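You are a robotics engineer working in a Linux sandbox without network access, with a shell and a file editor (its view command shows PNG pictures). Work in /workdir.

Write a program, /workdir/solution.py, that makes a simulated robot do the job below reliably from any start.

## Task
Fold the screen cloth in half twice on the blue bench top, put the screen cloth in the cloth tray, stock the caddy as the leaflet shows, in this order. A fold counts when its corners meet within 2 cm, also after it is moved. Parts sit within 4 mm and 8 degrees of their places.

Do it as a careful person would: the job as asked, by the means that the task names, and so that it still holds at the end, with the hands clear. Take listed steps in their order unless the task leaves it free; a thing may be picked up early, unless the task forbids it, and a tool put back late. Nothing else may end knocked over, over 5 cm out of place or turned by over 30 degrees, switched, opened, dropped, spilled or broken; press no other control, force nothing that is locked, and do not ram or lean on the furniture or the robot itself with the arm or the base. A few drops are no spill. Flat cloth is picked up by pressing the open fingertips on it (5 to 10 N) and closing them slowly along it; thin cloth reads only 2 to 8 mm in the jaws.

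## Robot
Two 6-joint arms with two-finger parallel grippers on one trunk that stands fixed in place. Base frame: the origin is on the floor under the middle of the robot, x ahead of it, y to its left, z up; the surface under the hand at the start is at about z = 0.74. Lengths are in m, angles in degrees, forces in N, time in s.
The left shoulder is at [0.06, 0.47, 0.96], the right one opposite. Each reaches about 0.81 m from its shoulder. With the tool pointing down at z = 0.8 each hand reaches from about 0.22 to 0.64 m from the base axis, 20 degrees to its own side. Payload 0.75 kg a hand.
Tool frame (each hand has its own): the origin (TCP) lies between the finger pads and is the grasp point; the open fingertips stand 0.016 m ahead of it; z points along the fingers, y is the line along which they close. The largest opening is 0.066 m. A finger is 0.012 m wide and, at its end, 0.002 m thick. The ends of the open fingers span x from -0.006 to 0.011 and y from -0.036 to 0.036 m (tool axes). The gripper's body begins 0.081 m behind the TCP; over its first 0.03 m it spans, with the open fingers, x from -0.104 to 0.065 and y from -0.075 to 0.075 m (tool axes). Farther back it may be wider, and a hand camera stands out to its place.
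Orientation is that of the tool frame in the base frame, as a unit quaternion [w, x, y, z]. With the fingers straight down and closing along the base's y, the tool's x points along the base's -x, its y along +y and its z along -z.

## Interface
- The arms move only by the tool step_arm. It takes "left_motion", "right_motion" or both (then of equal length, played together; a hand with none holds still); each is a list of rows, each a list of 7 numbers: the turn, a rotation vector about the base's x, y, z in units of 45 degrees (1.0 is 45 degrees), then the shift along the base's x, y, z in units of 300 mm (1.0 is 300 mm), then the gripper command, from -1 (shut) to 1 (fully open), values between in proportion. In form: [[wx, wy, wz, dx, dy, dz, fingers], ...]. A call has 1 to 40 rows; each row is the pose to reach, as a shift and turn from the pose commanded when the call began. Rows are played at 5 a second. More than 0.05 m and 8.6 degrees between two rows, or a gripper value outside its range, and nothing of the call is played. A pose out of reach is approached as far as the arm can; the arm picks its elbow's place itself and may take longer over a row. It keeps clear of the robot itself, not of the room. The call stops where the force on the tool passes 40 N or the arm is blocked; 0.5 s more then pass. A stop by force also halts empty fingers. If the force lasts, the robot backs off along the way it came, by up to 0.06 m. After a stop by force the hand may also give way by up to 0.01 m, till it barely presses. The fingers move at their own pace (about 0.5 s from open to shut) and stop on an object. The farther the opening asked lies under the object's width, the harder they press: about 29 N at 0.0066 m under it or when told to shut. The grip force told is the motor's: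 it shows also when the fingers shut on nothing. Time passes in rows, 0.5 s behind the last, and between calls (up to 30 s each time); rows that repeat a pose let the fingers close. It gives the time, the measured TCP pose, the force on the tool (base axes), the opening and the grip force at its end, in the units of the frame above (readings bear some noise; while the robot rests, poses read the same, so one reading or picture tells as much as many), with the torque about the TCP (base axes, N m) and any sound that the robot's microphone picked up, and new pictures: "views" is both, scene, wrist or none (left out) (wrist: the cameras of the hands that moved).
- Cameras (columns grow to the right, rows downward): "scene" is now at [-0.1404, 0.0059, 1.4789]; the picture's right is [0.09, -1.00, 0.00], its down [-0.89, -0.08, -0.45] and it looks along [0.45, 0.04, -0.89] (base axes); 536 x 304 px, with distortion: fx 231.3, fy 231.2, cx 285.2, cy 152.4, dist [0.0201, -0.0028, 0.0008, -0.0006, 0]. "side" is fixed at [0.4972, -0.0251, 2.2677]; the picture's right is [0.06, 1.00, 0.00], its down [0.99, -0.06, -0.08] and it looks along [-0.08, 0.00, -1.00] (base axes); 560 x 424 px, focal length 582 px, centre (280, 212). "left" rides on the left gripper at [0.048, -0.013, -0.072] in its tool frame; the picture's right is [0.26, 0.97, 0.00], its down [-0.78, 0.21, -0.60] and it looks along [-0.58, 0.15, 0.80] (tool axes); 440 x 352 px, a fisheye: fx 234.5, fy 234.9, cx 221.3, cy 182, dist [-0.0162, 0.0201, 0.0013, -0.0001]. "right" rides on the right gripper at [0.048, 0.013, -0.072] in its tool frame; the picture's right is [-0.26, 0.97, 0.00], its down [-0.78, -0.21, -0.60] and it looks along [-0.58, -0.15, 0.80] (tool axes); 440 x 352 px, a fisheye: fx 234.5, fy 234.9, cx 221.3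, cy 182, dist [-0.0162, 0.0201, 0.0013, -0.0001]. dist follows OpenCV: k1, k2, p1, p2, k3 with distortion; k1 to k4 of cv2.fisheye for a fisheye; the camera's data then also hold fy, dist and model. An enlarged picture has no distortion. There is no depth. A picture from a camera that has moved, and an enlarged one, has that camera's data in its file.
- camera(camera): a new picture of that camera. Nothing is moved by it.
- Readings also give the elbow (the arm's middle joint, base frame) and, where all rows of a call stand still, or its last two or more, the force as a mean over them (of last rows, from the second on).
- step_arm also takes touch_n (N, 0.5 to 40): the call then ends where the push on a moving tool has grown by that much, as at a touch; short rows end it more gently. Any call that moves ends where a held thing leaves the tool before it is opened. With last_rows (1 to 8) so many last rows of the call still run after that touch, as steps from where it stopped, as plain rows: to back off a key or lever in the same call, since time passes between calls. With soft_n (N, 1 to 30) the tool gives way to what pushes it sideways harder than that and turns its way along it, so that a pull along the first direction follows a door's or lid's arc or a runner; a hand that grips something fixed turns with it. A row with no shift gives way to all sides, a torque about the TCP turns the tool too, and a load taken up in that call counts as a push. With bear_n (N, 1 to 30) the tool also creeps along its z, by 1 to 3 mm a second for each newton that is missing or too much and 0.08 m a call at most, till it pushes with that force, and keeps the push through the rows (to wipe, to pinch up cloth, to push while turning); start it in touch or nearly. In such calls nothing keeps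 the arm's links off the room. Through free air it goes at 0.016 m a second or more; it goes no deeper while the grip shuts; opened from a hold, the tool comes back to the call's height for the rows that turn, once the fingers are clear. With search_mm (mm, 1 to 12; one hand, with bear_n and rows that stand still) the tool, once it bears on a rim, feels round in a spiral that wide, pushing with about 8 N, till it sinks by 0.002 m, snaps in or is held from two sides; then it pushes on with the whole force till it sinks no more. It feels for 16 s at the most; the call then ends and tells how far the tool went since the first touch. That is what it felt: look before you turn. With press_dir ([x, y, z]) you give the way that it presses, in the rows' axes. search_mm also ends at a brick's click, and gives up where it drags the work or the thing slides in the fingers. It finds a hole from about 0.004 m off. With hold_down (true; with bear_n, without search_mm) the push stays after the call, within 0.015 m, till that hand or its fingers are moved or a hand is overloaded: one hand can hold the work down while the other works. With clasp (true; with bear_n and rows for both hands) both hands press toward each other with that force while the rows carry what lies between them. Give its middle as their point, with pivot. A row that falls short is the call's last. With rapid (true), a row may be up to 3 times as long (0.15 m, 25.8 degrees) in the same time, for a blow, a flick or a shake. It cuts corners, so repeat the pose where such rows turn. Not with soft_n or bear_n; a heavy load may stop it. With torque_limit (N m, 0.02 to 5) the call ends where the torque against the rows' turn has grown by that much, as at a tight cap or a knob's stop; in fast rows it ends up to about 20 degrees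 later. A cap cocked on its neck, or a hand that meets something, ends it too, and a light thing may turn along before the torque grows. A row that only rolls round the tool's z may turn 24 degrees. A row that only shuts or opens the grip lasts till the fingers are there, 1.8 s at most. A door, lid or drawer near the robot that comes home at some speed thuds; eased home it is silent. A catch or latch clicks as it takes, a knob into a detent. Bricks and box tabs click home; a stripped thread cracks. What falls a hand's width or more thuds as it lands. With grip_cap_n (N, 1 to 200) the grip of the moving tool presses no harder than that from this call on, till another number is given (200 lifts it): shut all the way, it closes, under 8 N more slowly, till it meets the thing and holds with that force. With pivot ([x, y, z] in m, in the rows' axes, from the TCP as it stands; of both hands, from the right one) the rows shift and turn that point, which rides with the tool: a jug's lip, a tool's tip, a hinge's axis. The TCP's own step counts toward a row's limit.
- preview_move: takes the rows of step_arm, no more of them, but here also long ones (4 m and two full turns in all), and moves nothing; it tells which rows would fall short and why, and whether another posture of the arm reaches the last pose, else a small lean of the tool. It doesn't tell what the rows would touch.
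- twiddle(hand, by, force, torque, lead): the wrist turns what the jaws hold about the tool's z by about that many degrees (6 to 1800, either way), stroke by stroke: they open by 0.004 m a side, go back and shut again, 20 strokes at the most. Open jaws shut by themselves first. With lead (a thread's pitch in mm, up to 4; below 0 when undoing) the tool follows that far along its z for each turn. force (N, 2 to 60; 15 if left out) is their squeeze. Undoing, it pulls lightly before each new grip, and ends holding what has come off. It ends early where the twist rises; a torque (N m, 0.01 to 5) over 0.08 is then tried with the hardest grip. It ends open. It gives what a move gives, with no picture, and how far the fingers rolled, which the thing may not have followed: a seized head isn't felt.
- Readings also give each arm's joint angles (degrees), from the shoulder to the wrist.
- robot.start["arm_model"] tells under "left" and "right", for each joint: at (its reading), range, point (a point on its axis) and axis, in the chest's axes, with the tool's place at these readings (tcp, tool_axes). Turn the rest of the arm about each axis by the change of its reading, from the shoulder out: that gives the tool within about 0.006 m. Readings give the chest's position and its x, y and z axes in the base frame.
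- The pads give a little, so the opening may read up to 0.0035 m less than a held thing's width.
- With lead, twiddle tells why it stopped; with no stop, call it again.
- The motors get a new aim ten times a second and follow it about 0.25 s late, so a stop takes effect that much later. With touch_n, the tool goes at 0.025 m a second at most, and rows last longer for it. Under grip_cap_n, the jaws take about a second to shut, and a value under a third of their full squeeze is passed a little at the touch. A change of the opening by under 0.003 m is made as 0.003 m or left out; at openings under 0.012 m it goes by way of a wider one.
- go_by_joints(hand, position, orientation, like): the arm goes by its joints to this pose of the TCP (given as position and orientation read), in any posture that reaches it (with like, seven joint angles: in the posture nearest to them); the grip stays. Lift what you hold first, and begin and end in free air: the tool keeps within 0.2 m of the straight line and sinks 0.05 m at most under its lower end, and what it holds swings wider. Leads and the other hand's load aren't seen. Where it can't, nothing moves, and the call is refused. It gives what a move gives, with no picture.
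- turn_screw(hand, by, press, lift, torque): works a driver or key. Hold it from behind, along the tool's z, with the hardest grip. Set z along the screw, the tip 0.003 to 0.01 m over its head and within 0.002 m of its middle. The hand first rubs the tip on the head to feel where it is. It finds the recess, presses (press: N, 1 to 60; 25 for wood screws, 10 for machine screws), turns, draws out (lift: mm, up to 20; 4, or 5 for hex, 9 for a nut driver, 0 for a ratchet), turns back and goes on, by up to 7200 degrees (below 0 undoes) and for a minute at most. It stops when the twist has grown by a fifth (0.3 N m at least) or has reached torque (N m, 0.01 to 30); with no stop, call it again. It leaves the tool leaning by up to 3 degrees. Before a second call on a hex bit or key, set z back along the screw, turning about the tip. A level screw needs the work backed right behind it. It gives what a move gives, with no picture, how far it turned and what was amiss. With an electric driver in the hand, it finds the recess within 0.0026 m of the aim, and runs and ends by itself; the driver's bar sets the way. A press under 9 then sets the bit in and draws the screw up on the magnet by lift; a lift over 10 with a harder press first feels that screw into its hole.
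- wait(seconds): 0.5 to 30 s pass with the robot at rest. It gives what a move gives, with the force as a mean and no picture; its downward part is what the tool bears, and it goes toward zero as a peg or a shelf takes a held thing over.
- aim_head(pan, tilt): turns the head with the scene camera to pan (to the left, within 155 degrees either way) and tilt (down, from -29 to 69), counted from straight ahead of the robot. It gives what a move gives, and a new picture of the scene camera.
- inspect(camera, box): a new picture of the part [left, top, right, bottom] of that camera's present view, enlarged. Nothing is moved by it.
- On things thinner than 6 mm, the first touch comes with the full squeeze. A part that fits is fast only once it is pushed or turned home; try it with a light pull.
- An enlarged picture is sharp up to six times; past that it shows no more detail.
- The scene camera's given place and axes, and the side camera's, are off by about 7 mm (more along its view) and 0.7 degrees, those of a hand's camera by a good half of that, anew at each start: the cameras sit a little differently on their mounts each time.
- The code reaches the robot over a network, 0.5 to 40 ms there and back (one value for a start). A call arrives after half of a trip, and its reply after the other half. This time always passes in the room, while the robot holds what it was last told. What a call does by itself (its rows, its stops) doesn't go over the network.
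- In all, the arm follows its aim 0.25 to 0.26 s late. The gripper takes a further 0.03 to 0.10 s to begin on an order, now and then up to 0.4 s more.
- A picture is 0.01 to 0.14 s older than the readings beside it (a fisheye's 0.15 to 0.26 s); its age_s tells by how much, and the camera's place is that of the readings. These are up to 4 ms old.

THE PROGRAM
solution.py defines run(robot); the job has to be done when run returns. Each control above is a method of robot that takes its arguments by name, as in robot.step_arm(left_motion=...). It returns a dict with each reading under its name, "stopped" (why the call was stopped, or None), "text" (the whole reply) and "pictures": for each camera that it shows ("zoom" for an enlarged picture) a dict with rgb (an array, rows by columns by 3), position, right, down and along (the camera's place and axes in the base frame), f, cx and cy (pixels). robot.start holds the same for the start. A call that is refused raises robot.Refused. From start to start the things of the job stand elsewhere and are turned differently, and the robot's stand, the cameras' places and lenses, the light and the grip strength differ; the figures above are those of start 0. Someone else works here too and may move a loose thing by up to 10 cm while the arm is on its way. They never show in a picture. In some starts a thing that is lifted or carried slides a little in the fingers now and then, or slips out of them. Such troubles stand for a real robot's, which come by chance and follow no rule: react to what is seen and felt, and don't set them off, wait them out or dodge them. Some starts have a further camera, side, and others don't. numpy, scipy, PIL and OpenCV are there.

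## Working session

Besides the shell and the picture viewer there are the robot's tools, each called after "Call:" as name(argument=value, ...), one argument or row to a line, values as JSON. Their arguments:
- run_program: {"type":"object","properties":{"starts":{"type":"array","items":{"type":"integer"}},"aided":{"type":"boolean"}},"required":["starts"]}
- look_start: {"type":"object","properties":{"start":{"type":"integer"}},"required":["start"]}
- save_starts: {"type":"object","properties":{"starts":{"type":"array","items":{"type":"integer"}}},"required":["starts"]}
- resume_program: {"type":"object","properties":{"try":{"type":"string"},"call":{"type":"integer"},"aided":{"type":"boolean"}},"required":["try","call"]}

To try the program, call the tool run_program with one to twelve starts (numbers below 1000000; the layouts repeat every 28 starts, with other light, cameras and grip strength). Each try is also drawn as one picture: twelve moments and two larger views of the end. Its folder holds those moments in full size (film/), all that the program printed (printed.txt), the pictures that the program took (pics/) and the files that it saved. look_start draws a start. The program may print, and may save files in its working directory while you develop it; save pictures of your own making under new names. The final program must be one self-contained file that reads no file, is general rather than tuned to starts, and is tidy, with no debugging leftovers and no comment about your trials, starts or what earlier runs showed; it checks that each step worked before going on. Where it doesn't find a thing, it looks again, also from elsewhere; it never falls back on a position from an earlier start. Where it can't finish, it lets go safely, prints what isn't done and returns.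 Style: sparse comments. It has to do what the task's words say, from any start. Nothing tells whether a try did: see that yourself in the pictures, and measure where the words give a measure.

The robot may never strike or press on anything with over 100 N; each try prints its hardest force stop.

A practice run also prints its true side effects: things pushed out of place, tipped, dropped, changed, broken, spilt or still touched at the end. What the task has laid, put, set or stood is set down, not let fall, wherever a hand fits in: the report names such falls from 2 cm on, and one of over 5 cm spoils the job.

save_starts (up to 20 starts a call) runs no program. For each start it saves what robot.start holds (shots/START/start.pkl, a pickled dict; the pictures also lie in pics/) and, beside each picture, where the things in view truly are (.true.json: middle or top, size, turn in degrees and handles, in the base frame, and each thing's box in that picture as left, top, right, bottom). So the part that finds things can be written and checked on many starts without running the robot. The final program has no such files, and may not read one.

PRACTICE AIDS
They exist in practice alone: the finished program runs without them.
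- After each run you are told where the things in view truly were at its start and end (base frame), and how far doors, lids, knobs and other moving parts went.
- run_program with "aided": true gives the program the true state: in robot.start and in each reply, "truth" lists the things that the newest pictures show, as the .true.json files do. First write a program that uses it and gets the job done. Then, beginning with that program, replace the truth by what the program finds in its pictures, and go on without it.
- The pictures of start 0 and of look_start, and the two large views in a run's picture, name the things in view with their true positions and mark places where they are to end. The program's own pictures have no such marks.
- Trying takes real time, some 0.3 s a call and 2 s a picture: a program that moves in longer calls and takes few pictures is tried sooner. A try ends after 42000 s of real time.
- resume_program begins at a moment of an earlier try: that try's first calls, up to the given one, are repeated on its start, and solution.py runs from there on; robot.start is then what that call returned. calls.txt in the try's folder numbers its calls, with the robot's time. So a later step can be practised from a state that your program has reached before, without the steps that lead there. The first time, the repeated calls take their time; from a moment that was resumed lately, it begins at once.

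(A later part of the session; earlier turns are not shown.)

```bash
cd /workdir && wc -l src/*.py && cat src/f_cloth.py
```

```text
  170 src/a_base.py
  284 src/b_rig.py
   53 src/c_room.py
  119 src/c_see.py
  250 src/c_things.py
  186 src/d_bench.py
  228 src/e_parts.py
  549 src/f_cloth.py
   51 src/g_run.py
 1890 total


HALF = CLOTH_SIDE / 2
EASY_REACH = 0.582
SPAN = CLOTH_SIDE - 0.036
LAYING = np.array([[0.112, 0.175], [0.106, 0.150], [0.08, 0.125], [-0.005, 0.068], [-0.045, 0.036], [-0.06, 0.03]])
CREEP = 0.00013  # A pressed hand slides outward, by this much for each degree of incline.
TRAY_FLOOR = 0.004
U, V = np.eye(2)


def tip_of(pose):
    return pose[:3] + axes(pose) @ [PAD_X, 0, TIP]


def incline(pose):
    return np.degrees(np.arccos(-axes(pose)[2, 2]))


def fingers_at(arm, xy, z, heading, tilt=0.0, lean=0.0, level=0.0):
    """The pose with the fingertips at a point, z over the bench; lean tips the wrist leftward.

    For more reach it is tilted by up to level degrees more, then inclined toward the shoulder.
    """
    inward = -toward(arm.outward(xy))
    way = -np.sign(inward @ toward(heading))
    for more in np.arange(0, 60, 1.5):
        R = axes([0, 0, 0, heading, tilt + way * min(more, level), 0])
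        R = turn(at(left_of(inward) * np.radians(max(0, more - level)), 0)) @ turn(at(toward(heading) * -np.radians(lean), 0)) @ R
        tcp = at(xy, BENCH + z + 0.005 * abs(R[2, 0])) - R @ [PAD_X, 0, TIP]
        if norm(tcp - R[:, 2] * arm.hand_length - arm.shoulder) < EASY_REACH:
            break
    return pose_of(tcp, R)


def hanging(rig, frame, t, z, span=SPAN):
    """Both hands at the ends of the cloth's middle line, which runs along u."""
    return {hand: fingers_at(rig.arms[hand], frame.xy(side * span / 2, t), z, frame.angle + 90 + 90 * side,
                             level=45 if z < 0.04 and frame.angle > 45 else 18 * (side > 0)) for hand, side in zip(HANDS, (1, -1))}


def closed_corner(rig, frame, s, t, z):
    return fingers_at(rig.arms["right"], frame.xy(s, t), z, frame.angle, lean=-26)


def open_corner(rig, frame, s, t, z, lean=0.0):
    return fingers_at(rig.arms["left"], frame.xy(s, t), z, frame.angle - 90, 22, lean, 18)


def across(rig, frame, s, t, z, lean=0.0):
    return fingers_at(rig.arms["left"], frame.xy(s, t), z, frame.angle + 90, 0, -lean, 35)


def overhead(rig, frame, s, t, z):
    """The left hand over a point, with its camera on one of the packet's open sides."""
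    arm, xy = rig.arms["left"], frame.xy(s, t)
    return fingers_at(arm, xy, z, min(frame.angle - np.array([90, 180]), key=lambda heading: abs(wrap(heading - arm.outward(xy)))))


def together(rig, stations, gaps=None, **options):
    return rig.move({hand: [station[hand] for station in stations] for hand in stations[0]}, gaps, **options)


def strip_work(rig, frame):
    """The hands' poses in making a strip and folding it: hand, opening, the incline that does no harm, poses."""
    lays = [hanging(rig, frame, t, z) for t, z in LAYING[[1, -1]]]
    return (("left", 0.04, 30, [lay["left"] for lay in lays]), ("right", 0.01, 36, [lay["right"] for lay in lays]),
            ("right", 0.02, 36, [closed_corner(rig, frame, s, -0.06, z) for s, z in ((-0.132, 0.014), (-0.08, 0.06), (0.05, 0.06))]),
            ("right", 0.05, 36, [closed_corner(rig, frame, s, -0.074, z) for s, z in ((0.088, 0.037), (0.116, 0.064))]),
            ("left", 0.04, 26, [open_corner(rig, frame, s, 0.056, z) for s, z in ((-0.133, 0), (-0.08, 0.06), (0.13, 0))]),
            ("left", 0.04, 10, [across(rig, frame, s, t, 0) for s, t in ((0.15, 0.06), (0.02, 0.01))]))


def strip_points(frame, open_edge=0.075):
    return at(frame.xy(*block([-HALF, -0.08, 0], [HALF, open_edge, 0], 0.02)[:, :2].T), CLOTH_Z)


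def strip_merit(rig, frame, solids, edge):
    """The least clearance of cloth and hands, less a toll for long reaches."""
    outline = strip_points(frame)
    room = [clearance(outline, solids) + 0.012, outline[:, 0].min() - edge + 0.015]
    if min(room) < 0.005:
        return min(room) - 1
    toll, work = 0.3 * max(0, -clearance(strip_points(frame, LAYING[0, 0] + 0.02), solids)), strip_work(rig, frame)
    for hand, gap, harmless, poses in work:
        points = swept(hand, poses, gap)
        room += [clearance(points, solids), 5 * (clearance(points, [TRUNK]) - 0.01)]
        toll += max(0, max(map(incline, poses)) - harmless) ** 2 * 3e-5 + max(0, max(map(rig.arms[hand].stretch, poses)) - EASY_REACH)
    return min(*room, 0.02) - toll - 4e-5 * work[0][3][-1][5] ** 2


def plan_strip(rig, near, solids, edge):
    def merit(place):
        return strip_merit(rig, Frame(place[:2], place[2]), solids, edge)
    places = block([0.4, near[1] - 0.06, 0], [0.49, near[1] + 0.09, 0], 0.03)
    found = [max((place + [0, 0, angle] for place in places), key=merit) for angle in (0, 15)]
    for step in (0.015, 0.008, 0.004):
        changes = block([-1] * 3, [1] * 3, 1) * [step, step, 400 * step]
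        found = [max(place + changes, key=merit) for place in found]
    best = max(found, key=merit)
    return Frame(best[:2], best[2]), merit(best)


def middle_line(corners):
    """The line to fold along, u pointing to the left, and its length."""
    left, right = corners[:2].mean(0), corners[2:].mean(0)
    return Frame((left + right) / 2 - 0.001 * left_of(unit(left - right)), bearing(left - right)), norm(left - right)


def slide_caddy(rig, bench, needed, line):
    """Takes the caddy by the web between two holes and slides it off the needed points, while the left hand pins the cloth.

    An edge that is caught under it yields only to a slow, steady pull.
    """
    def room(shift):
        caddy = caddy_at(bench.caddy + [*shift, 0])
        gaps = [clearance(needed, [caddy])] + [caddy.distance(foot) - part.radius + 0.005 for part, foot in bench.parts.items()]
        return min(*gaps, 0.01) - 0.1 * shift @ line.u
    if bench.caddy_slides == 2:
        raise Failed("the cloth is caught under the caddy")
    bench.caddy_slides += 1
    arm, shift = rig.arms["right"], max(0.024 * toward(np.arange(0, 360, 5)), key=room)
    web = min(bench.caddy[:2] + spun([[-0.088, -0.002], [0.087, -0.002]], bench.caddy[2]), key=lambda xy: norm(needed[:, :2] - xy).min())
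    heading = min(bench.caddy[2] + np.array([0, 180]), key=lambda heading: abs(wrap(heading - arm.outward(web))))
    hold, pin = fingers_at(arm, web, CADDY_TOP - BENCH - 0.011, heading), hanging(rig, line, 0, 0.001, 0.2)["left"]
    go(rig, {"left": raised(pin, 0.12)}, {"left": 0.04})
    touch_down(rig, {"left": pin}, 0.04, 20)
    travel(rig, hold, TRAVEL, {"right": 0.06})
    if rig.move({"right": [raised(hold, 0.025), hold]}, pace=0.01):
        rig.grip({"right": 0.0}, rows=3, rest=2, grip_cap_n=GRIP)
        note("web", rig.gap("right") * 1000, shift * 1000, room(shift) * 1000)
        hold = rig.pose("right")
        for share in np.arange(1, 13) / 12:
            rig.move({"right": hold + [*share * shift, 0, 0, 0, 0]}, pace=0.002)
            rig.take(rig.robot.wait(seconds=15))
            note("slid", line)
    release(rig, 0.055)
    go(rig, {"left": raised(pin, 0.03)}, pace=0.006)
    park(rig, "left")
    bench.survey()


def make_room(rig, bench, corners):
    """Plans where the strip will lie; None if things stood in the way and had to be set aside."""
    line, length = middle_line(corners)
    pinch = swept("right", [hanging(rig, line, 0, z, length - 0.036)["right"] for z in (0, 0.03, 0.06)], 0.04)
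    spread = at(line.xy(*block([-HALF, -HALF, 0], [HALF, HALF, 0], 0.005)[:, :2].T), CLOTH_Z)
    if clearance(np.vstack([pinch, spread]), [caddy_at(bench.caddy)]) < 0.003:
        return slide_caddy(rig, bench, np.vstack([pinch, spread]), line)
    blocking = [part for part, foot in bench.parts.items() if clearance(pinch, part.solids(foot)) < 0.009]
    backdrop = [Backdrop(rig.whole)]
    frame, merit = plan_strip(rig, line.origin, bench.solids(blocking) + backdrop, bench.edge)
    if merit < 0.0065:
        frame, merit = plan_strip(rig, line.origin, bench.solids(PARTS) + backdrop, bench.edge)
    needed = np.vstack([pinch, strip_points(frame)] + [swept(hand, poses, gap) for hand, gap, _, poses in strip_work(rig, frame)])
    blocking = [part for part, foot in bench.parts.items() if clearance(needed, part.solids(foot)) < 0.004 or part in blocking]
    note("plan", frame.origin * 1000, frame.angle, merit * 1000, [part.name for part in blocking])
    for part in blocking:
        Errand(bench, part).persist(Errand.set_aside, np.vstack([needed, spread]))
    return None if blocking else frame


def rim_in(view, frame, ground=blue, height=0.0):
    points, normals = rim_on_bench(view, *cloth_rim(view, ground), CLOTH_Z + height)
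    return frame.local(points), spun(normals, -frame.angle)


def edge_near(rim, place, out, width=0.025):
    """How far the rim that faces the way out lies beyond a place; None if it is not seen."""
    points, normals = rim
    beyond, aside = (points - place) @ out, cross2(points - place, np.array(out))
    good = (normals @ out > 0.75) & (np.abs(aside) < width) & (np.abs(beyond) < 0.05)
    return np.median(beyond[good]) if good.sum() > 5 else None


def corner_near(rim, place, along):
    """The open corner near a place, at the end of the cloth that faces the way along; None if it is not seen."""
    corner = np.array(place, float)
    for _ in range(2):
        end, side = edge_near(rim, corner - 0.022 * V, along, 0.018), edge_near(rim, corner - 0.025 * along, V, 0.02)
        corner += (end or 0) * along + (side or 0) * V
    return None if end is None or side is None else corner


def touch_down(rig, poses, gap, force):
    go(rig, {hand: [raised(pose, 0.028), raised(pose, 0.008)] for hand, pose in poses.items()}, dict.fromkeys(poses, gap), pace=0.008)
    return rig.press(poses, force)


def pinch_line(rig, line, length, gap=0.04, force=8, slack=0.01):
    """Pinches the cloth near both ends of a line and lifts it a little; gives the span to carry it by."""
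    poses, empty = hanging(rig, line, 0, 0.001, length - 0.036), HANDS
    for hand, pose in poses.items():
        pose[:2] -= CREEP * incline(pose) * toward(rig.arms[hand].outward(pose))
    for _ in range(4):
        touch_down(rig, {hand: poses[hand] for hand in empty}, gap, force)
        note("down", *[line.local(tip_of(rig.pose(hand))) * 1000 - [side * (length - 0.036) * 500, 0] for hand, side in zip(HANDS, (1, -1))])
        for hand in empty:
            for rows in (6, 2, 1):
                if rig.gap(hand) > gap / 2:
                    rig.press({hand: poses[hand]}, force - 1)
                if rig.grip({hand: 0.0}, rows=rows, rest=2, grip_cap_n=20):
                    break
        note("pinch", [rig.gap(hand) for hand in HANDS], *[line.local(tip_of(rig.pose(hand))) * 1000 - [side * (length - 0.036) * 500, 0] for hand, side in zip(HANDS, (1, -1))], poses["right"][4], (tip_of(rig.pose("right"))[2] - BENCH) * 1000)
        if min(map(rig.gap, HANDS)) > 0.001:
            span = norm(tip_of(rig.pose("left")) - tip_of(rig.pose("right"))) - slack
            together(rig, [hanging(rig, line, 0, z, span + less) for z, less in ((0.005, 0.4 * slack), (0.012, 0), (0.025, 0))], pace=0.008)
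            if min(map(rig.gap, HANDS)) > 0.001:
                return span
            together(rig, [hanging(rig, line, 0, 0.005, span + slack)], pace=0.008)
        empty = [hand for hand in HANDS if rig.gap(hand) <= 0.001]
        go(rig, {hand: raised(poses[hand], 0.02) for hand in empty}, dict.fromkeys(empty, gap), pace=0.008, grip_cap_n=200)
    raise Failed("the cloth could not be pinched")


def take_cloth(rig, bench):
    """Gets hold of the spread cloth by its middle line; gives that line, the span and the place for the strip."""
    for _ in range(5):
        scene = see_cloth(rig)
        frame = make_room(rig, bench, corners_in(rig, scene))
        if frame is None:
            park(rig, "right")
            continue
        line, length = middle_line(corners_in(rig, scene))
        together(rig, [hanging(rig, line, 0, 0.16, CLOTH_SIDE)], dict.fromkeys(HANDS, 0.04), rest=2)
        if not has_moved(rig, scene, rig.zoom(around(line.origin, 0.25))):
            for hand in HANDS:
                match_rim(rig, rig.wrist(hand), scene)
            line, length = middle_line(corners_in(rig, scene))
            together(rig, [hanging(rig, line, 0, z, length - 0.036) for z in (0.12, 0.035)], pace=0.02)
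            if not has_moved(rig, scene, rig.zoom(around(line.origin, 0.25))):
                return line, pinch_line(rig, line, length), frame
        park(rig, *HANDS)
        bench.see_tray()
        bench.survey()
        park(rig, "right")
    raise Failed("the cloth does not stay in its place")


def lay_strip(rig, line, span, frame):
    """Lets the cloth hang in half, turns it and lays it down; the right hand keeps its hold."""
    top, over = LAYING[0, 1], Frame(frame.xy(0, LAYING[0, 0]), frame.angle)
    together(rig, [hanging(rig, line, 0, z, span) for z in (0.045, 0.1, top)], pace=0.015)
    together(rig, [hanging(rig, between(line, over, k), 0, top, span) for k in np.linspace(0.125, 1, 8)], pace=0.02, rest=6)
    note("hang", over)
    stations = [hanging(rig, frame, t, z, span) for t, z in LAYING[1:]]
    t, z = LAYING[-1]
    stations[-1]["right"] = closed_corner(rig, frame, -span / 2, t, z)
    together(rig, stations, pace=0.012)
    note("laid", [rig.gap(hand) for hand in HANDS])
    rig.grip({"left": 0.03}, rows=2, rest=1, grip_cap_n=200)
    rig.move({"left": raised(rig.pose("left"), 0.04), "right": closed_corner(rig, frame, -span / 2, t, 0.013)}, pace=0.008)
    go(rig, {"left": [hanging(rig, frame, 0.12, 0.15, 0.2)["left"], open_corner(rig, frame, -0.07, 0.17, 0.16)]})


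def close_by(rig, way, gap, shift, roll=0.0, lead=0.0, force=20, till=0.0, head_start=0.0):
    """Closes the left hand while it moves along way, so that its rear finger pushes the cloth's edge."""
    steps = [[0, 0, 0, *at(way * head_start * part, 0), gap] for part in (0.5, 1, 1) if head_start]
    for part in np.r_[np.linspace(0.1, 1, 10), 1, 1]:
        tip, ahead = at(-left_of(way), 0) * roll * part, head_start + shift * part + lead * min(1, 3 * part)
        steps.append([*tip, *(at(way * ahead, 0) + np.cross(np.radians(tip), TIP * UP)), gap + (till - gap) * part])
    if not rig.push({"left": steps}, grip_cap_n=force):
        rig.grip({"left": till}, rest=2)


def straddle(rig, frame, posture, edge, t, out, gap, lean, force, outside=0.005):
    """Sets the left hand down with one finger on the cloth and the other just beyond its end, which faces out along u."""
    s = edge + out * (outside - gap / 2)
    for _ in range(3):
        touch_down(rig, {"left": posture(rig, frame, s, t, 0.002, out * lean)}, gap, force)
        rig.grip({"left": gap}, rest=1)
        pose = rig.pose("left")
        finger = max((frame.local(pose[:3] + axes(pose) @ [0.008, side * rig.gap("left") / 2, TIP]) for side in (-1, 1)), key=lambda at_: out * at_[0])
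        beyond = edge_near(rim_in(rig.wrist("left"), frame), finger, out * U, 0.02)
< truncated lines 285-293 >
...lose by, and how far inside it to pinch, going by the lower layer's corner that juts out."""
    go(rig, {"left": open_corner(rig, frame, corner[0] + 0.015, corner[1] - 0.005, 0.05)}, {"left": 0.04}, rest=2, grip_cap_n=200)
    rim = rim_in(rig.wrist("left"), frame)
    seen = corner_near(rim, corner, -U)
    corner = corner if seen is None else np.array([min(seen[0], corner[0] + 0.001), max(seen[1], corner[1] - 0.0015)])
    lower = max(rim[0][norm(rim[0] - corner) < 0.016] - corner, key=lambda point: point @ [-1, 0.22], default=-0.007 * V)
    note("near", corner * 1000, float(lower[1] * 1000))
    return corner, np.clip(0.0097 - lower[1], 0.0135, 0.02)


def pinch_open_corner(rig, frame, end, t, gap, loose=0.013, light=0.005):
    """Pinches both layers at the strip's near end with the left hand, and lifts them; gives the place of the hold.

    The grip is light at first, since a firm one on the bench draws the top layer askew.
    """
    slant = Frame(frame.xy(end, t), frame.angle + 5)
    straddle(rig, slant, open_corner, 0.0, 0.0, -1, gap, 2.7, 8)
    close_by(rig, slant.u, gap, (gap - loose) / 2 - 0.002, till=loose, head_start=0.006)
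    note("cloth", frame, "f1", rig.gap("left") * 1000)
    pose = raised(rig.pose("left"), 0.003)
    rig.move({"left": pose}, pace=0.002)
    rig.move({"left": pose + [*0.004 * frame.u, 0, 0, 0, 0]}, {"left": light}, pace=0.002, rest=5, grip_cap_n=4)
    note("closed", rig.gap("left") * 1000)
    if rig.gap("left") > 0.0083:
        rig.grip({"left": light}, rest=3, grip_cap_n=20)
        note("firm", rig.gap("left") * 1000)
    if rig.gap("left") > 0.0083:
        rig.grip({"left": rig.gap("left") + 0.006}, rest=1)
        rig.grip({"left": 0.0}, rest=2, grip_cap_n=200)
        note("again", rig.gap("left") * 1000)
    s = frame.local(tip_of(rig.pose("left")))[0] - 0.005
    for _ in range(3):
        if rig.move({"left": open_corner(rig, frame, s + 0.014, t, 0.028)}, pace=0.01):
            break
    rig.grip({"left": 0.0}, rest=4, grip_cap_n=20)
    note("lifted", rig.gap("left") * 1000)
    return np.array([s, t])


def at_corners(rig, frame, holds, z):
    return {"left": open_corner(rig, frame, *holds[0], z), "right": closed_corner(rig, frame, *holds[1], z)}


def raise_end(rig, frame, corner):
    """Raises the strip's near end by both corners; gives the open corner and the places of the two holds as they lay."""
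    held = np.array([frame.local(tip_of(rig.pose("right")))[0], LAYING[-1, 0]])
    corner, inset = see_near_corner(rig, frame, corner)
    for gap in (0.04, 0.04, 0.042, 0.04, 0.038, 0.042):
        hold = pinch_open_corner(rig, frame, *corner - inset * V, gap)
        holds = np.array([hold, held + 0.003 * V])
        if 0.0015 < rig.gap("left") < 0.009:
            low, high = (at_corners(rig, frame, holds + s * U, z) for s, z in ((0.014, 0.03), (0.05, 0.06)))
            together(rig, [low, high], pace=0.01, rest=2)
            view, bared = rig.wrist("left"), corner + block([0.04, -0.05, 0], [0.06, -0.025, 0], 0.003)[:, :2]
            left_lying = sample(yellow(view.rgb).astype(np.float32), view.pixel(at(frame.xy(*bared.T), CLOTH_Z))).mean()
            note("cloth", frame, "take", rig.gap("left") * 1000, float(left_lying))
            if left_lying < 0.4:
                return corner, holds
            together(rig, [low], pace=0.01)
        rig.move({"left": open_corner(rig, frame, *hold + 0.003 * U, 0.008), "right": closed_corner(rig, frame, *held, 0.013)}, pace=0.008)
        rig.move({"left": open_corner(rig, frame, *hold - 0.012 * U, 0.008)}, {"left": gap}, pace=0.004, grip_cap_n=200)
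        note("cloth", frame, "f1", 0.0)
        corner, _ = see_near_corner(rig, frame, corner)
    raise Failed("the strip's end could not be pinched")


def clings(view):
    """Whether a hand camera shows cloth right beside one of the open pads."""
    (p, R), cloth = view.tool, yellow(view.rgb).astype(np.float32)
    beside = block([PAD_X, view.gap / 2 - 0.005, 0.002], [PAD_X, view.gap / 2 - 0.002, 0.01], 0.001)
    note("cling", *[float(sample(cloth, view.pixel(p + beside * [1, side, 1] @ R.T)).mean()) for side in (-1, 1)])
    return any(sample(cloth, view.pixel(p + beside * [1, side, 1] @ R.T)).mean() > 0.5 for side in (-1, 1))


def free_right_hand(rig, frame):
    """Opens it and draws it off the cloth. Cloth that clings to a pad lets go after a light squeeze while it is slack."""
    s, t = frame.local(tip_of(rig.pose("right")))
    rig.move({"right": closed_corner(rig, frame, s, t, 0.028)}, {"right": 0.01}, pace=0.006, grip_cap_n=200)
    for force in (3, 3, 10, 3, 200, 3):
        go(rig, {"right": closed_corner(rig, frame, s, t - 0.012, 0.038)}, {"right": 0.05}, pace=0.006)
        go(rig, {"right": closed_corner(rig, frame, s + 0.028, t - 0.012, 0.065)}, pace=0.012, rest=2)
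        if not clings(rig.wrist("right")):
            return
        go(rig, {"right": closed_corner(rig, frame, s + 0.018, t - 0.004, 0.048)}, {"right": 0.024}, pace=0.006)
        for squeeze in (200, force):
            rig.grip({"right": 0.004 * (squeeze != force)}, rest=2, grip_cap_n=squeeze)
            rig.grip({"right": 0.03}, rest=2, grip_cap_n=200)
            note("look", "right")
    raise Failed("the cloth clings to the right hand")


def let_flap_go(rig, frame):
    """The right hand lets go while the left still holds; then the left unrolls the hem."""
    free_right_hand(rig, frame)
    s, t = frame.local(tip_of(rig.pose("left")))
    for ahead, z, pace in ((0.015, 0.012, 0.004), (0.046, 0.012, 0.006), (0.05, 0.055, 0.015)):
        rig.move({"left": open_corner(rig, frame, s + ahead, t, z)}, {"left": 0.03}, pace=pace, grip_cap_n=200)
    go(rig, {"right": [rig.pose("right") + [*-0.02 * frame.v, 0.07, 0, 0, 0], PARK["right"]]})


def fold_strip(rig, frame):
    """Takes the strip's near end by both corners and lays it on the far end; gives the packet's open corner."""
    rim = rim_in(rig.zoom(around(frame.origin, 0.2)), frame)
    near, far = (corner_near(rim, [way * HALF, 0.07], way * U) for way in (-1, 1))
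    note("cloth", frame, "f1", near, far, [edge_near(rim, [s, -0.075], -V, 0.03) for s in (-0.05, 0.11)])
    if near is None or far is None:
        raise Failed("the folded strip is not to be seen")
    note("save", "strip", None, frame, near)
    near, holds = raise_end(rig, frame, near)
    length, aside = far[0] - holds[1, 0], far[1] - near[1]
    together(rig, [at_corners(rig, frame, holds + [length - s, aside * share], z)
                   for s, z, share in ((0.19, 0.078, 0.3), (0.153, 0.088, 0.6), (0.115, 0.072, 0.9))], pace=0.012, rest=2)
    seen = corner_near(rim_in(rig.wrist("left"), frame), far, U)
    note("cloth", frame, "far", far, seen)
    if seen is not None:
        far = seen - [0, max(0, seen[1] - far[1] - 0.003) / 2]
    hem = 0.034 if rig.gap("left") > 0.0035 else 0.041
    # The right hand stays behind, or its stiff hem would push the flap too far.
    ends = np.c_[far[0] - hem - np.array([0, 0.028]), holds[:, 1] + far[1] - near[1]]
    together(rig, [at_corners(rig, frame, ends - s * U, z) for s, z in ((0.046, 0.062), (0.018, 0.034), (0.003, 0.015))], pace=0.012)
    rig.move({"left": open_corner(rig, frame, *ends[0], 0.012)}, pace=0.004)
    note("cloth", frame, "held", frame.local(tip_of(rig.pose("left"))) - far)
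    let_flap_go(rig, frame)
    return far


def flatten(rig, frame, floor, corner, sweep=0.0):
    """Presses down a corner that curls up, after a low sweep toward it."""
    def finger(back, height):
        return overhead(rig, frame, *(corner - 0.004 - back * np.array([1, 0.4])), floor + height)
    go(rig, {"left": finger(sweep, 0.05)}, {"left": 0.0})
    go(rig, {"left": [finger(sweep, 0.028), finger(0.9 * sweep, 0.014), finger(0, 0.011)]}, pace=0.006)
    rig.press({"left": finger(0, 0.005)}, 4)
    go(rig, {"left": raised(rig.pose("left"), 0.04)}, pace=0.012)
    note("cloth", frame, "tap")


def trailing(packet, goal, share):
    """The packet's frame on its way to the goal, drawn crease first, so that its open end follows without skidding."""
    ahead, aside = goal.local(packet.xy(0.074)) - [0.074, 0]
    points = np.array([packet.xy(0.074), packet.xy(0.074 - max(0.06, 0.85 * aside)), goal.xy(0.074 + min(ahead, 0.18)), goal.xy(0.074)])
    while len(points) > 2:
        points = points[:-1] + share * np.diff(points, axis=0)
    way = points[0] - points[1]
    return Frame(points[0] - share * way - 0.074 * unit(way), bearing(way))


def take_packet(rig, packet, gap=0.04, t=0.009):
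    """Grips the packet by its last crease; False if it is not there."""
    go(rig, {"left": across(rig, packet, -0.064, t, 0.06)}, {"left": gap}, rest=2)
    rim = rim_in(rig.wrist("left"), packet)
    beyond = edge_near(rim, [-0.072, t], -U, 0.02)
    note("crease", beyond and beyond * 1000)
    if beyond is None or abs(beyond) > 0.025:
        return False
    straddle(rig, packet, across, -0.072 - beyond, t, -1, gap, 5, 5, 0.009)
    note("cloth", packet, "land")
    close_by(rig, packet.u, gap, 0.02, 1, 0.006, 10)
    return rig.gap("left") > 0.002


def draw_packet(rig, packet, goal):
    """Draws the held packet to the goal and lets it go; gives its frame as far as it got."""
    hold = packet.local(tip_of(rig.pose("left")))
    note("cloth", packet, "hold", hold, rig.gap("left") * 1000)
    frames = [trailing(packet, goal, share) for share in np.linspace(0, 1, 21)]
    gone = np.cumsum(norm(np.diff([f.xy(*hold) for f in frames], axis=0)))
    heights = np.minimum(np.interp(gone, [0, 0.015, 0.04, 0.1, 0.2], [0.008, 0.025, 0.037, 0.046, 0.052]),
                         np.interp(gone[-1] - gone, [0, 0.04, 0.08], [0.021, 0.043, 0.052]))
    poses = [across(rig, f, hold[0] + 0.4 * max(0, z - 0.02), hold[1], z, min(38, 12 + 1200 * way)) for f, way, z in zip(frames[1:], gone, heights)]
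    for stretch in (poses[:9], poses[9:]):
        rig.move({"left": stretch}, pace=0.012)
        if rig.gap("left") < 0.001:
            return min(frames, key=lambda frame: norm(frame.xy(*hold) - tip_of(rig.pose("left"))[:2]))
    note("cloth", goal, "down", rig.gap("left") * 1000)
    rig.grip({"left": 0.02}, rows=2, rest=1, grip_cap_n=200)
    go(rig, {"left": [across(rig, goal, hold[0] - s, hold[1], z, 38) for s, z in ((0.022, 0.028), (0.035, 0.07))]}, {"left": 0.036}, pace=0.008)
    return goal


def put_in_tray(rig, bench, packet):
    """Gives the packet's frame once it is seen to lie in the tray."""
    for _ in range(5):
        park(rig, "left")
        bench.see_tray()
        packet = see_packet(rig, packet)
        if np.abs(bench.tray.local(packet.origin)).max() < 0.04:
            return packet
        go(rig, {"left": across(rig, packet, -0.064, 0.02, 0.15)}, {"left": 0.04}, grip_cap_n=200)
        if take_packet(rig, packet):
            packet = draw_packet(rig, packet, Frame(bench.tray.xy(0, 0.014), bench.tray.angle - 90))
        else:
            rig.grip({"left": 0.04}, rest=1, grip_cap_n=200)
    raise Failed("the folded cloth could not be brought into the tray")


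def layer_corners(view, frame, z, corner, depth, step=0.00025):
    """How far the whole cloth reaches near a corner, and its top layer, which ends at the first sharp line.

    A line that lies deeper than depth inside the cloth's end is taken for a ridge.
    """
    places = corner + np.stack(np.meshgrid(*[np.arange(-0.05, 0.03, step)] * 2), -1)
    rgb = sample(view.rgb, view.pixel(at(frame.xy(places[..., 0], places[..., 1]), BENCH + z)))
    light, cloth, sharp = np.log(rgb[..., :2].sum(-1) + 20), grown(grown(yellow(blur(rgb, 2)), -2), 2), 0
    for angle in range(0, 180, 12):
        a, b = np.moveaxis(spun(np.stack(np.meshgrid(*[np.arange(-14, 15)] * 2), -1), angle), -1, 0)
        kernel = a * np.exp(-a * a / 3.5 - b * b / 72)
        sharp = np.maximum(sharp, np.abs(cv2.filter2D(light - blur(light, 5), -1, 2 * kernel / np.abs(kernel).sum())))
    if cloth.mean() < 0.03:
        return None
    reach = places.sum(-1)
    rim = places[cloth & (reach > reach[cloth].max() - 0.014)].max(0) - 0.001
    plain = (sharp < max(0.025, 3 * np.median(sharp[cloth]))) | (places < rim - [depth, 0.028]).all(-1)
    top = places[grown(largest(grown(cloth & plain, -5)), 5)]
    return rim, top[top.sum(1).argmax()] + 0.0025


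def see_corners(rig, frame, floor, corner, depth):
    """The packet's open corner and that of its top layer, seen from outside."""
    for _ in range(3):
        s, t = frame.local(frame.xy(*corner + 0.028) + 0.048 * toward(overhead(rig, frame, *corner, 0)[3]))
        go(rig, {"left": overhead(rig, frame, s, t, floor + 0.062)}, {"left": FULL_GAP}, rest=2)
        view = rig.wrist("left")
        pixels = view.pixel(at(frame.xy(*around(corner - 0.01, 0.04)[:, :2].T), BENCH + floor + 0.014)).clip(0, view.size - 1)
        found = layer_corners(rig.wrist("left", np.r_[pixels.min(0), pixels.max(0)]), frame, floor + 0.014, corner, depth)
        if found is not None and np.abs(found[0] - corner).max() < 0.022:
            return found
        corner = corner - 0.03 if found is None else found[0]
    raise Failed("the folded cloth's corner is not to be seen")


def nudge_top(rig, frame, floor, pin, gap=0.032, stroke=0.018):
    """Pins the lower layers with one fingertip, while the other, held a little higher, brushes the top layer toward it."""
    pose = across(rig, frame, *pin - gap / 2 * U, floor + 0.004, 8)
    go(rig, {"left": raised(pose, 0.046)}, {"left": gap})
    touch_down(rig, {"left": pose}, gap, 4)
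    close_by(rig, frame.u, gap, stroke / 2, lead=0.002, force=200, till=gap - stroke)
    note("cloth", frame, "stroked", rig.gap("left") * 1000)
    for _ in range(3):
        if rig.move({"left": raised(rig.pose("left"), 0.04)}, pace=0.008):
            break


def even_up(rig, frame, floor, corner, overhang=None):
    """Lays the top layer's corner flat on the others; gives the open corner and its overhang.

    The third layer may overhang the lower two and hide them; where that is not given, corner tells where they end.
    """
    depth = HALF
    rim, top = see_corners(rig, frame, floor, corner, depth)
    note("cloth", frame, "first", rim, top - rim)
    for limit in (0.009, 0.011, 0.013, np.inf):
        flatten(rig, frame, floor, top)
        rim, top = see_corners(rig, frame, floor, rim, depth)
        if overhang is None:
            overhang = np.clip(rim[0] - corner[0], 0, 0.014)
        lag = rim - [0.7 * overhang, 0.005] - top
        note("cloth", frame, "seen", rim, top - rim, overhang * 1000, lag[0] * 1000)
        if lag[0] < limit:
            break
        nudge_top(rig, frame, floor, np.array([min(rim[0] - 0.004, top[0] + 0.014), top[1] - 0.015]))
        depth = max(rim[0] - top[0], 0.016) + 0.004
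        rim, top = see_corners(rig, frame, floor, rim, depth)
        note("cloth", frame, "drawn", rim, top - rim)
    if norm(lag) > 0.024:
        raise Failed("the folded cloth's corners do not meet")
    return rim, overhang
```

```bash
cd /workdir && cat runs/327_start627/log.txt | cut -c1-260; cat runs/327_start627/calls.txt | tail -20 | cut -c1-260; ls runs/327_start627 runs/327_start627/*/ | head -60
```

```text
N tray #27 [ 0. -0.] 0.23600000000000007
N parts #31 caddy 0.13 [ 1. -1.] 0.72/2 0.82/2 0.73/4 0.80/3 0.83/3 0.70/5 0.76/4 0.72/0
N plan #34 [407.  127.4] 1.2 3.8 []
N down #46 [1.9 0.4] [-2.1  2.4]
N pinch #49 [0.0026, 0.0025] [1.1 0.3] [-1.7 -0.7] 19.5 2.9
N hang #52 (143 -10 42) (148 -6 41) (-148 13 43) (-147 7 35)
N laid #54 [0.0025, 0.0025]
C f1 #58 (4 7 1) (2 3 2) c3,c2 (146 63) (-152 67) [-151.3   71. ] [151.5  71.8] [nan 1.4]
SAVE strip 60
N near #62 [-152.9   69.8] -5.7
SHORT call 63  out of reach, approached as far as the arm can: row 5 (row 5: the arm would meet the robot's body; short by 0.005 m and 0.0 degrees)
FAILED #63 an arm was held up on its way
FAILED #63 end
R cloth max 302 xy 302 off (17 -382 -2) | parts true [-203.5  -30.6] z-29 t0 true [ -47.7 -221.7] z-29 t0 true [-87.1 -98.5] z-29 t0 true [-113.3 -311.7] z-29 t0 true [  27.3 -179.9] z-29 t0 true [  -5.8 -299.1] z-29 t0 true [-225.1    7. ] z-29 t0 true [-247.
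49 80.8 s step_arm
50 82.3 s step_arm
51 86.1 s step_arm
52 93.4 s step_arm
53 93.5 s inspect
54 99.8 s step_arm
55 101.2 s step_arm
56 103.1 s step_arm
57 109.1 s step_arm
58 109.1 s inspect
59 109.1 s inspect
60 109.8 s step_arm
61 112.4 s step_arm
62 112.4 s camera
63 113.9 s step_arm
64 114.9 s step_arm
65 116.6 s step_arm
66 122.2 s step_arm
67 129.3 s step_arm
68 129.3 s inspect
runs/327_start627:
calls.txt
film
film.png
k_004z.pkl
k_006r.pkl
k_008r.pkl
k_010r.pkl
k_012r.pkl
k_014z.pkl
k_016z.pkl
k_018l.pkl
k_020l.pkl
k_022l.pkl
k_024l.pkl
k_026z.pkl
k_027z.pkl
k_029z.pkl
k_031r.pkl
k_034z.pkl
k_036z.pkl
k_037l.pkl
k_038r.pkl
k_040z.pkl
k_053z.pkl
k_058z.pkl
k_059z.pkl
k_062l.pkl
k_068z.pkl
log.txt
pics
printed.txt
s_004z.png
s_006r.png
s_008r.png
s_010r.png
s_012r.png
s_014z.png
s_016z.png
s_018l.png
s_020l.png
s_022l.png
s_024l.png
s_026z.png
s_027z.png
s_029z.png
s_031r.png
s_034z.png
s_036z.png
s_037l.png
s_038r.png
s_040z.png
s_053z.png
s_058z.png
s_059z.png
s_062l.png
s_068z.png
solution.py
state_strip.pkl
```

```bash
cd /workdir && cat runs/327_start537/log.txt | cut -c1-300; sed -n 275,296p src/f_cloth.py
```

```text
N tray #27 [-0. -0.] 0.28800000000000014
N parts #31 caddy 0.17 [ 1. -0.] 0.77/1 0.80/1 0.64/4 0.86/2 0.88/2 0.64/1 0.76/1 0.77/2
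N plan #34 [445.   77.5] 1.6 5.5 ['solvent bottle']
N --- #34 solvent bottle [31.8  0. ] 12.0 12.0
P stand #36 [-0.7  1.3  0. ] 0.62 0.69 
N others #36 0.32/22 0.70/1 0.75/2 0.33/115 0.35/45 0.49/3 0.34/70 0.32/133
P down #38 [ 0.5  0.8 -0.6] 0.62 
N gap #39 35.5 21.2
P held #41 [-0.3 -0.  -0.9] [0.7 0. ] 55 59 55 48 21 57 28 21 23 true [-234.5    8.4] z98 t1
N plan #50 [445.   77.5] 1.6 5.5 []
N down #61 [0.3 1. ] [-0.5  0.1]
STOP call 63 stopped in row 2 (left hand): the held thing left the tool; the commanded pose is now the measured one
N pinch #74 [0.0025, 0.0025] [-0.4  0.3] [-0.4 -1.2] -0.0 2.2
N hang #77 (147 -4 43) (153 13 43) (-145 14 47) (-146 6 38)
N laid #79 [0.0025, 0.0025]
C f1 #83 (8 4 2) (7 9 0) c3,c2 (150 50) (-148 61) [-146.8   69.2] [159.   56.4] [ nan 14.9]
SAVE strip 85
N near #87 [-146.9   67.7] -9.4
N land #93 [-5.6  3. ] -4.9 3.7 3.1
C f1 #94 (7 5 2) (-6 6 7) c3,c2 (150 50) (-117 56) 12.0
N closed #97 5.3
N lifted #99 2.2
C take #101 (6 5 2) (0 11 5) c3,c2 (150 50) (-68 50) 2.2 0.0
C far #104 (5 6 2) (0 10 5) c3,c2 (149 50) (49 39) [159.   56.4] [156.   54.9]
C held #107 (6 5 2) (-31 -7 27) (-32 -17 22) max 48 top 28 c3 (149 50 0) [-38.8 -21.2]
N cling #112 0.0 0.0
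C f2 #116 (7 5 2) (-8 -5 6) (-15 -17 11) max 32 top 27 c3 (149 50 0) 
C tap #125 (6 5 2) (-8 -5 6) (-15 -18 11) max 32 top 27 c3 (149 51 0) 
C first #129 (6 5 2) (-8 -5 6) (-15 -18 11) max 32 top 27 c3 (149 51 0) [153.8  59.2] [-11.2  -9.8]
C tap #137 (6 5 2) (-8 -5 5) (-15 -18 11) max 32 top 27 c3 (149 51 0) 
C seen #141 (6 5 2) (-8 -5 5) (-15 -18 11) max 32 top 27 c3 (149 51 0) [153.5  59.4] [ 0.3 -0.5] 0.0 -0.3
SAVE packet 143
N tray #145 [-1. -1.] 0.28800000000000014
N packet #147 [-6.6 -3.6] [150.3 150.6] -1.7
N crease #150 9.6
N land #155 [-8.9 -5.5] -9.9 1.9 -5.2
C land #155 (6 5 2) (-8 -5 5) (-15 -18 11) max 32 top 27 c3 (70 66 0) 
C hold #157 (8 4 2) (-7 -5 5) (-13 -15 12) max 30 top 20 c3 (71 67 0) [-50.9   3.3] 13.2
C down #160 (2 4 2) (-21 -5 5) (-27 -4 12) max 32 top 50 c3 (74 58 4) 3.5
N tray #165 [-1. -1.] 0.28800000000000014
N packet #167 [-6.7 -6.5] [166.7 164.6] -2.8
SAVE tray 168
C first #171 (3 4 2) (-21 -5 5) (-27 -4 12) max 33 top 26 c3 (74 58 4) [77.8 65.8] [2.3 0. ]
C tap #179 (2 4 2) (-21 -5 5) (-27 -4 12) max 32 top 26 c3 (74 58 4) 
C seen #183 (2 4 2) (-21 -5 5) (-27 -4 12) max 32 top 26 c3 (74 58 4) [78.3 65.8] [2.3 0. ] 0.0 -2.3
FAILED #185 end
R cloth max 32 xy 30 off (-8 24 4) | parts true [-251.5  155.6] z-29 t0 true [-236.5    7.4] z-29 t0 true [-148.5  140.2] z-29 t0 true [-231.6  -30.1] z-29 t0 true [-188.   95.] z-29 t0 true [-76.1   9.8] z-29 t0 true [ -45.  -186.5] z-29 t0 true [-228.  -179.8] z-29 t0
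        note("land", (finger - [edge, t]) * 1000, beyond and beyond * 1000, (tip_of(pose)[2] - BENCH) * 1000, pose[5])
        if beyond is None or abs(beyond + outside) < 0.0055:
            break
        s += out * (beyond + outside)
        rig.move({"left": raised(pose, 0.025)}, pace=0.012)


def see_near_corner(rig, frame, corner):
    """The strip's near open corner from close by, and how far inside it to pinch, going by the lower layer's corner that juts out."""
    go(rig, {"left": open_corner(rig, frame, corner[0] + 0.015, corner[1] - 0.005, 0.05)}, {"left": 0.04}, rest=2, grip_cap_n=200)
    rim = rim_in(rig.wrist("left"), frame)
    seen = corner_near(rim, corner, -U)
    corner = corner if seen is None else np.array([min(seen[0], corner[0] + 0.001), max(seen[1], corner[1] - 0.0015)])
    lower = max(rim[0][norm(rim[0] - corner) < 0.016] - corner, key=lambda point: point @ [-1, 0.22], default=-0.007 * V)
    note("near", corner * 1000, float(lower[1] * 1000))
    return corner, np.clip(0.0097 - lower[1], 0.0135, 0.02)


def pinch_open_corner(rig, frame, end, t, gap, loose=0.013, light=0.005):
    """Pinches both layers at the strip's near end with the left hand, and lifts them; gives the place of the hold.

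    The grip is light at first, since a firm one on the bench draws the top layer askew.
```

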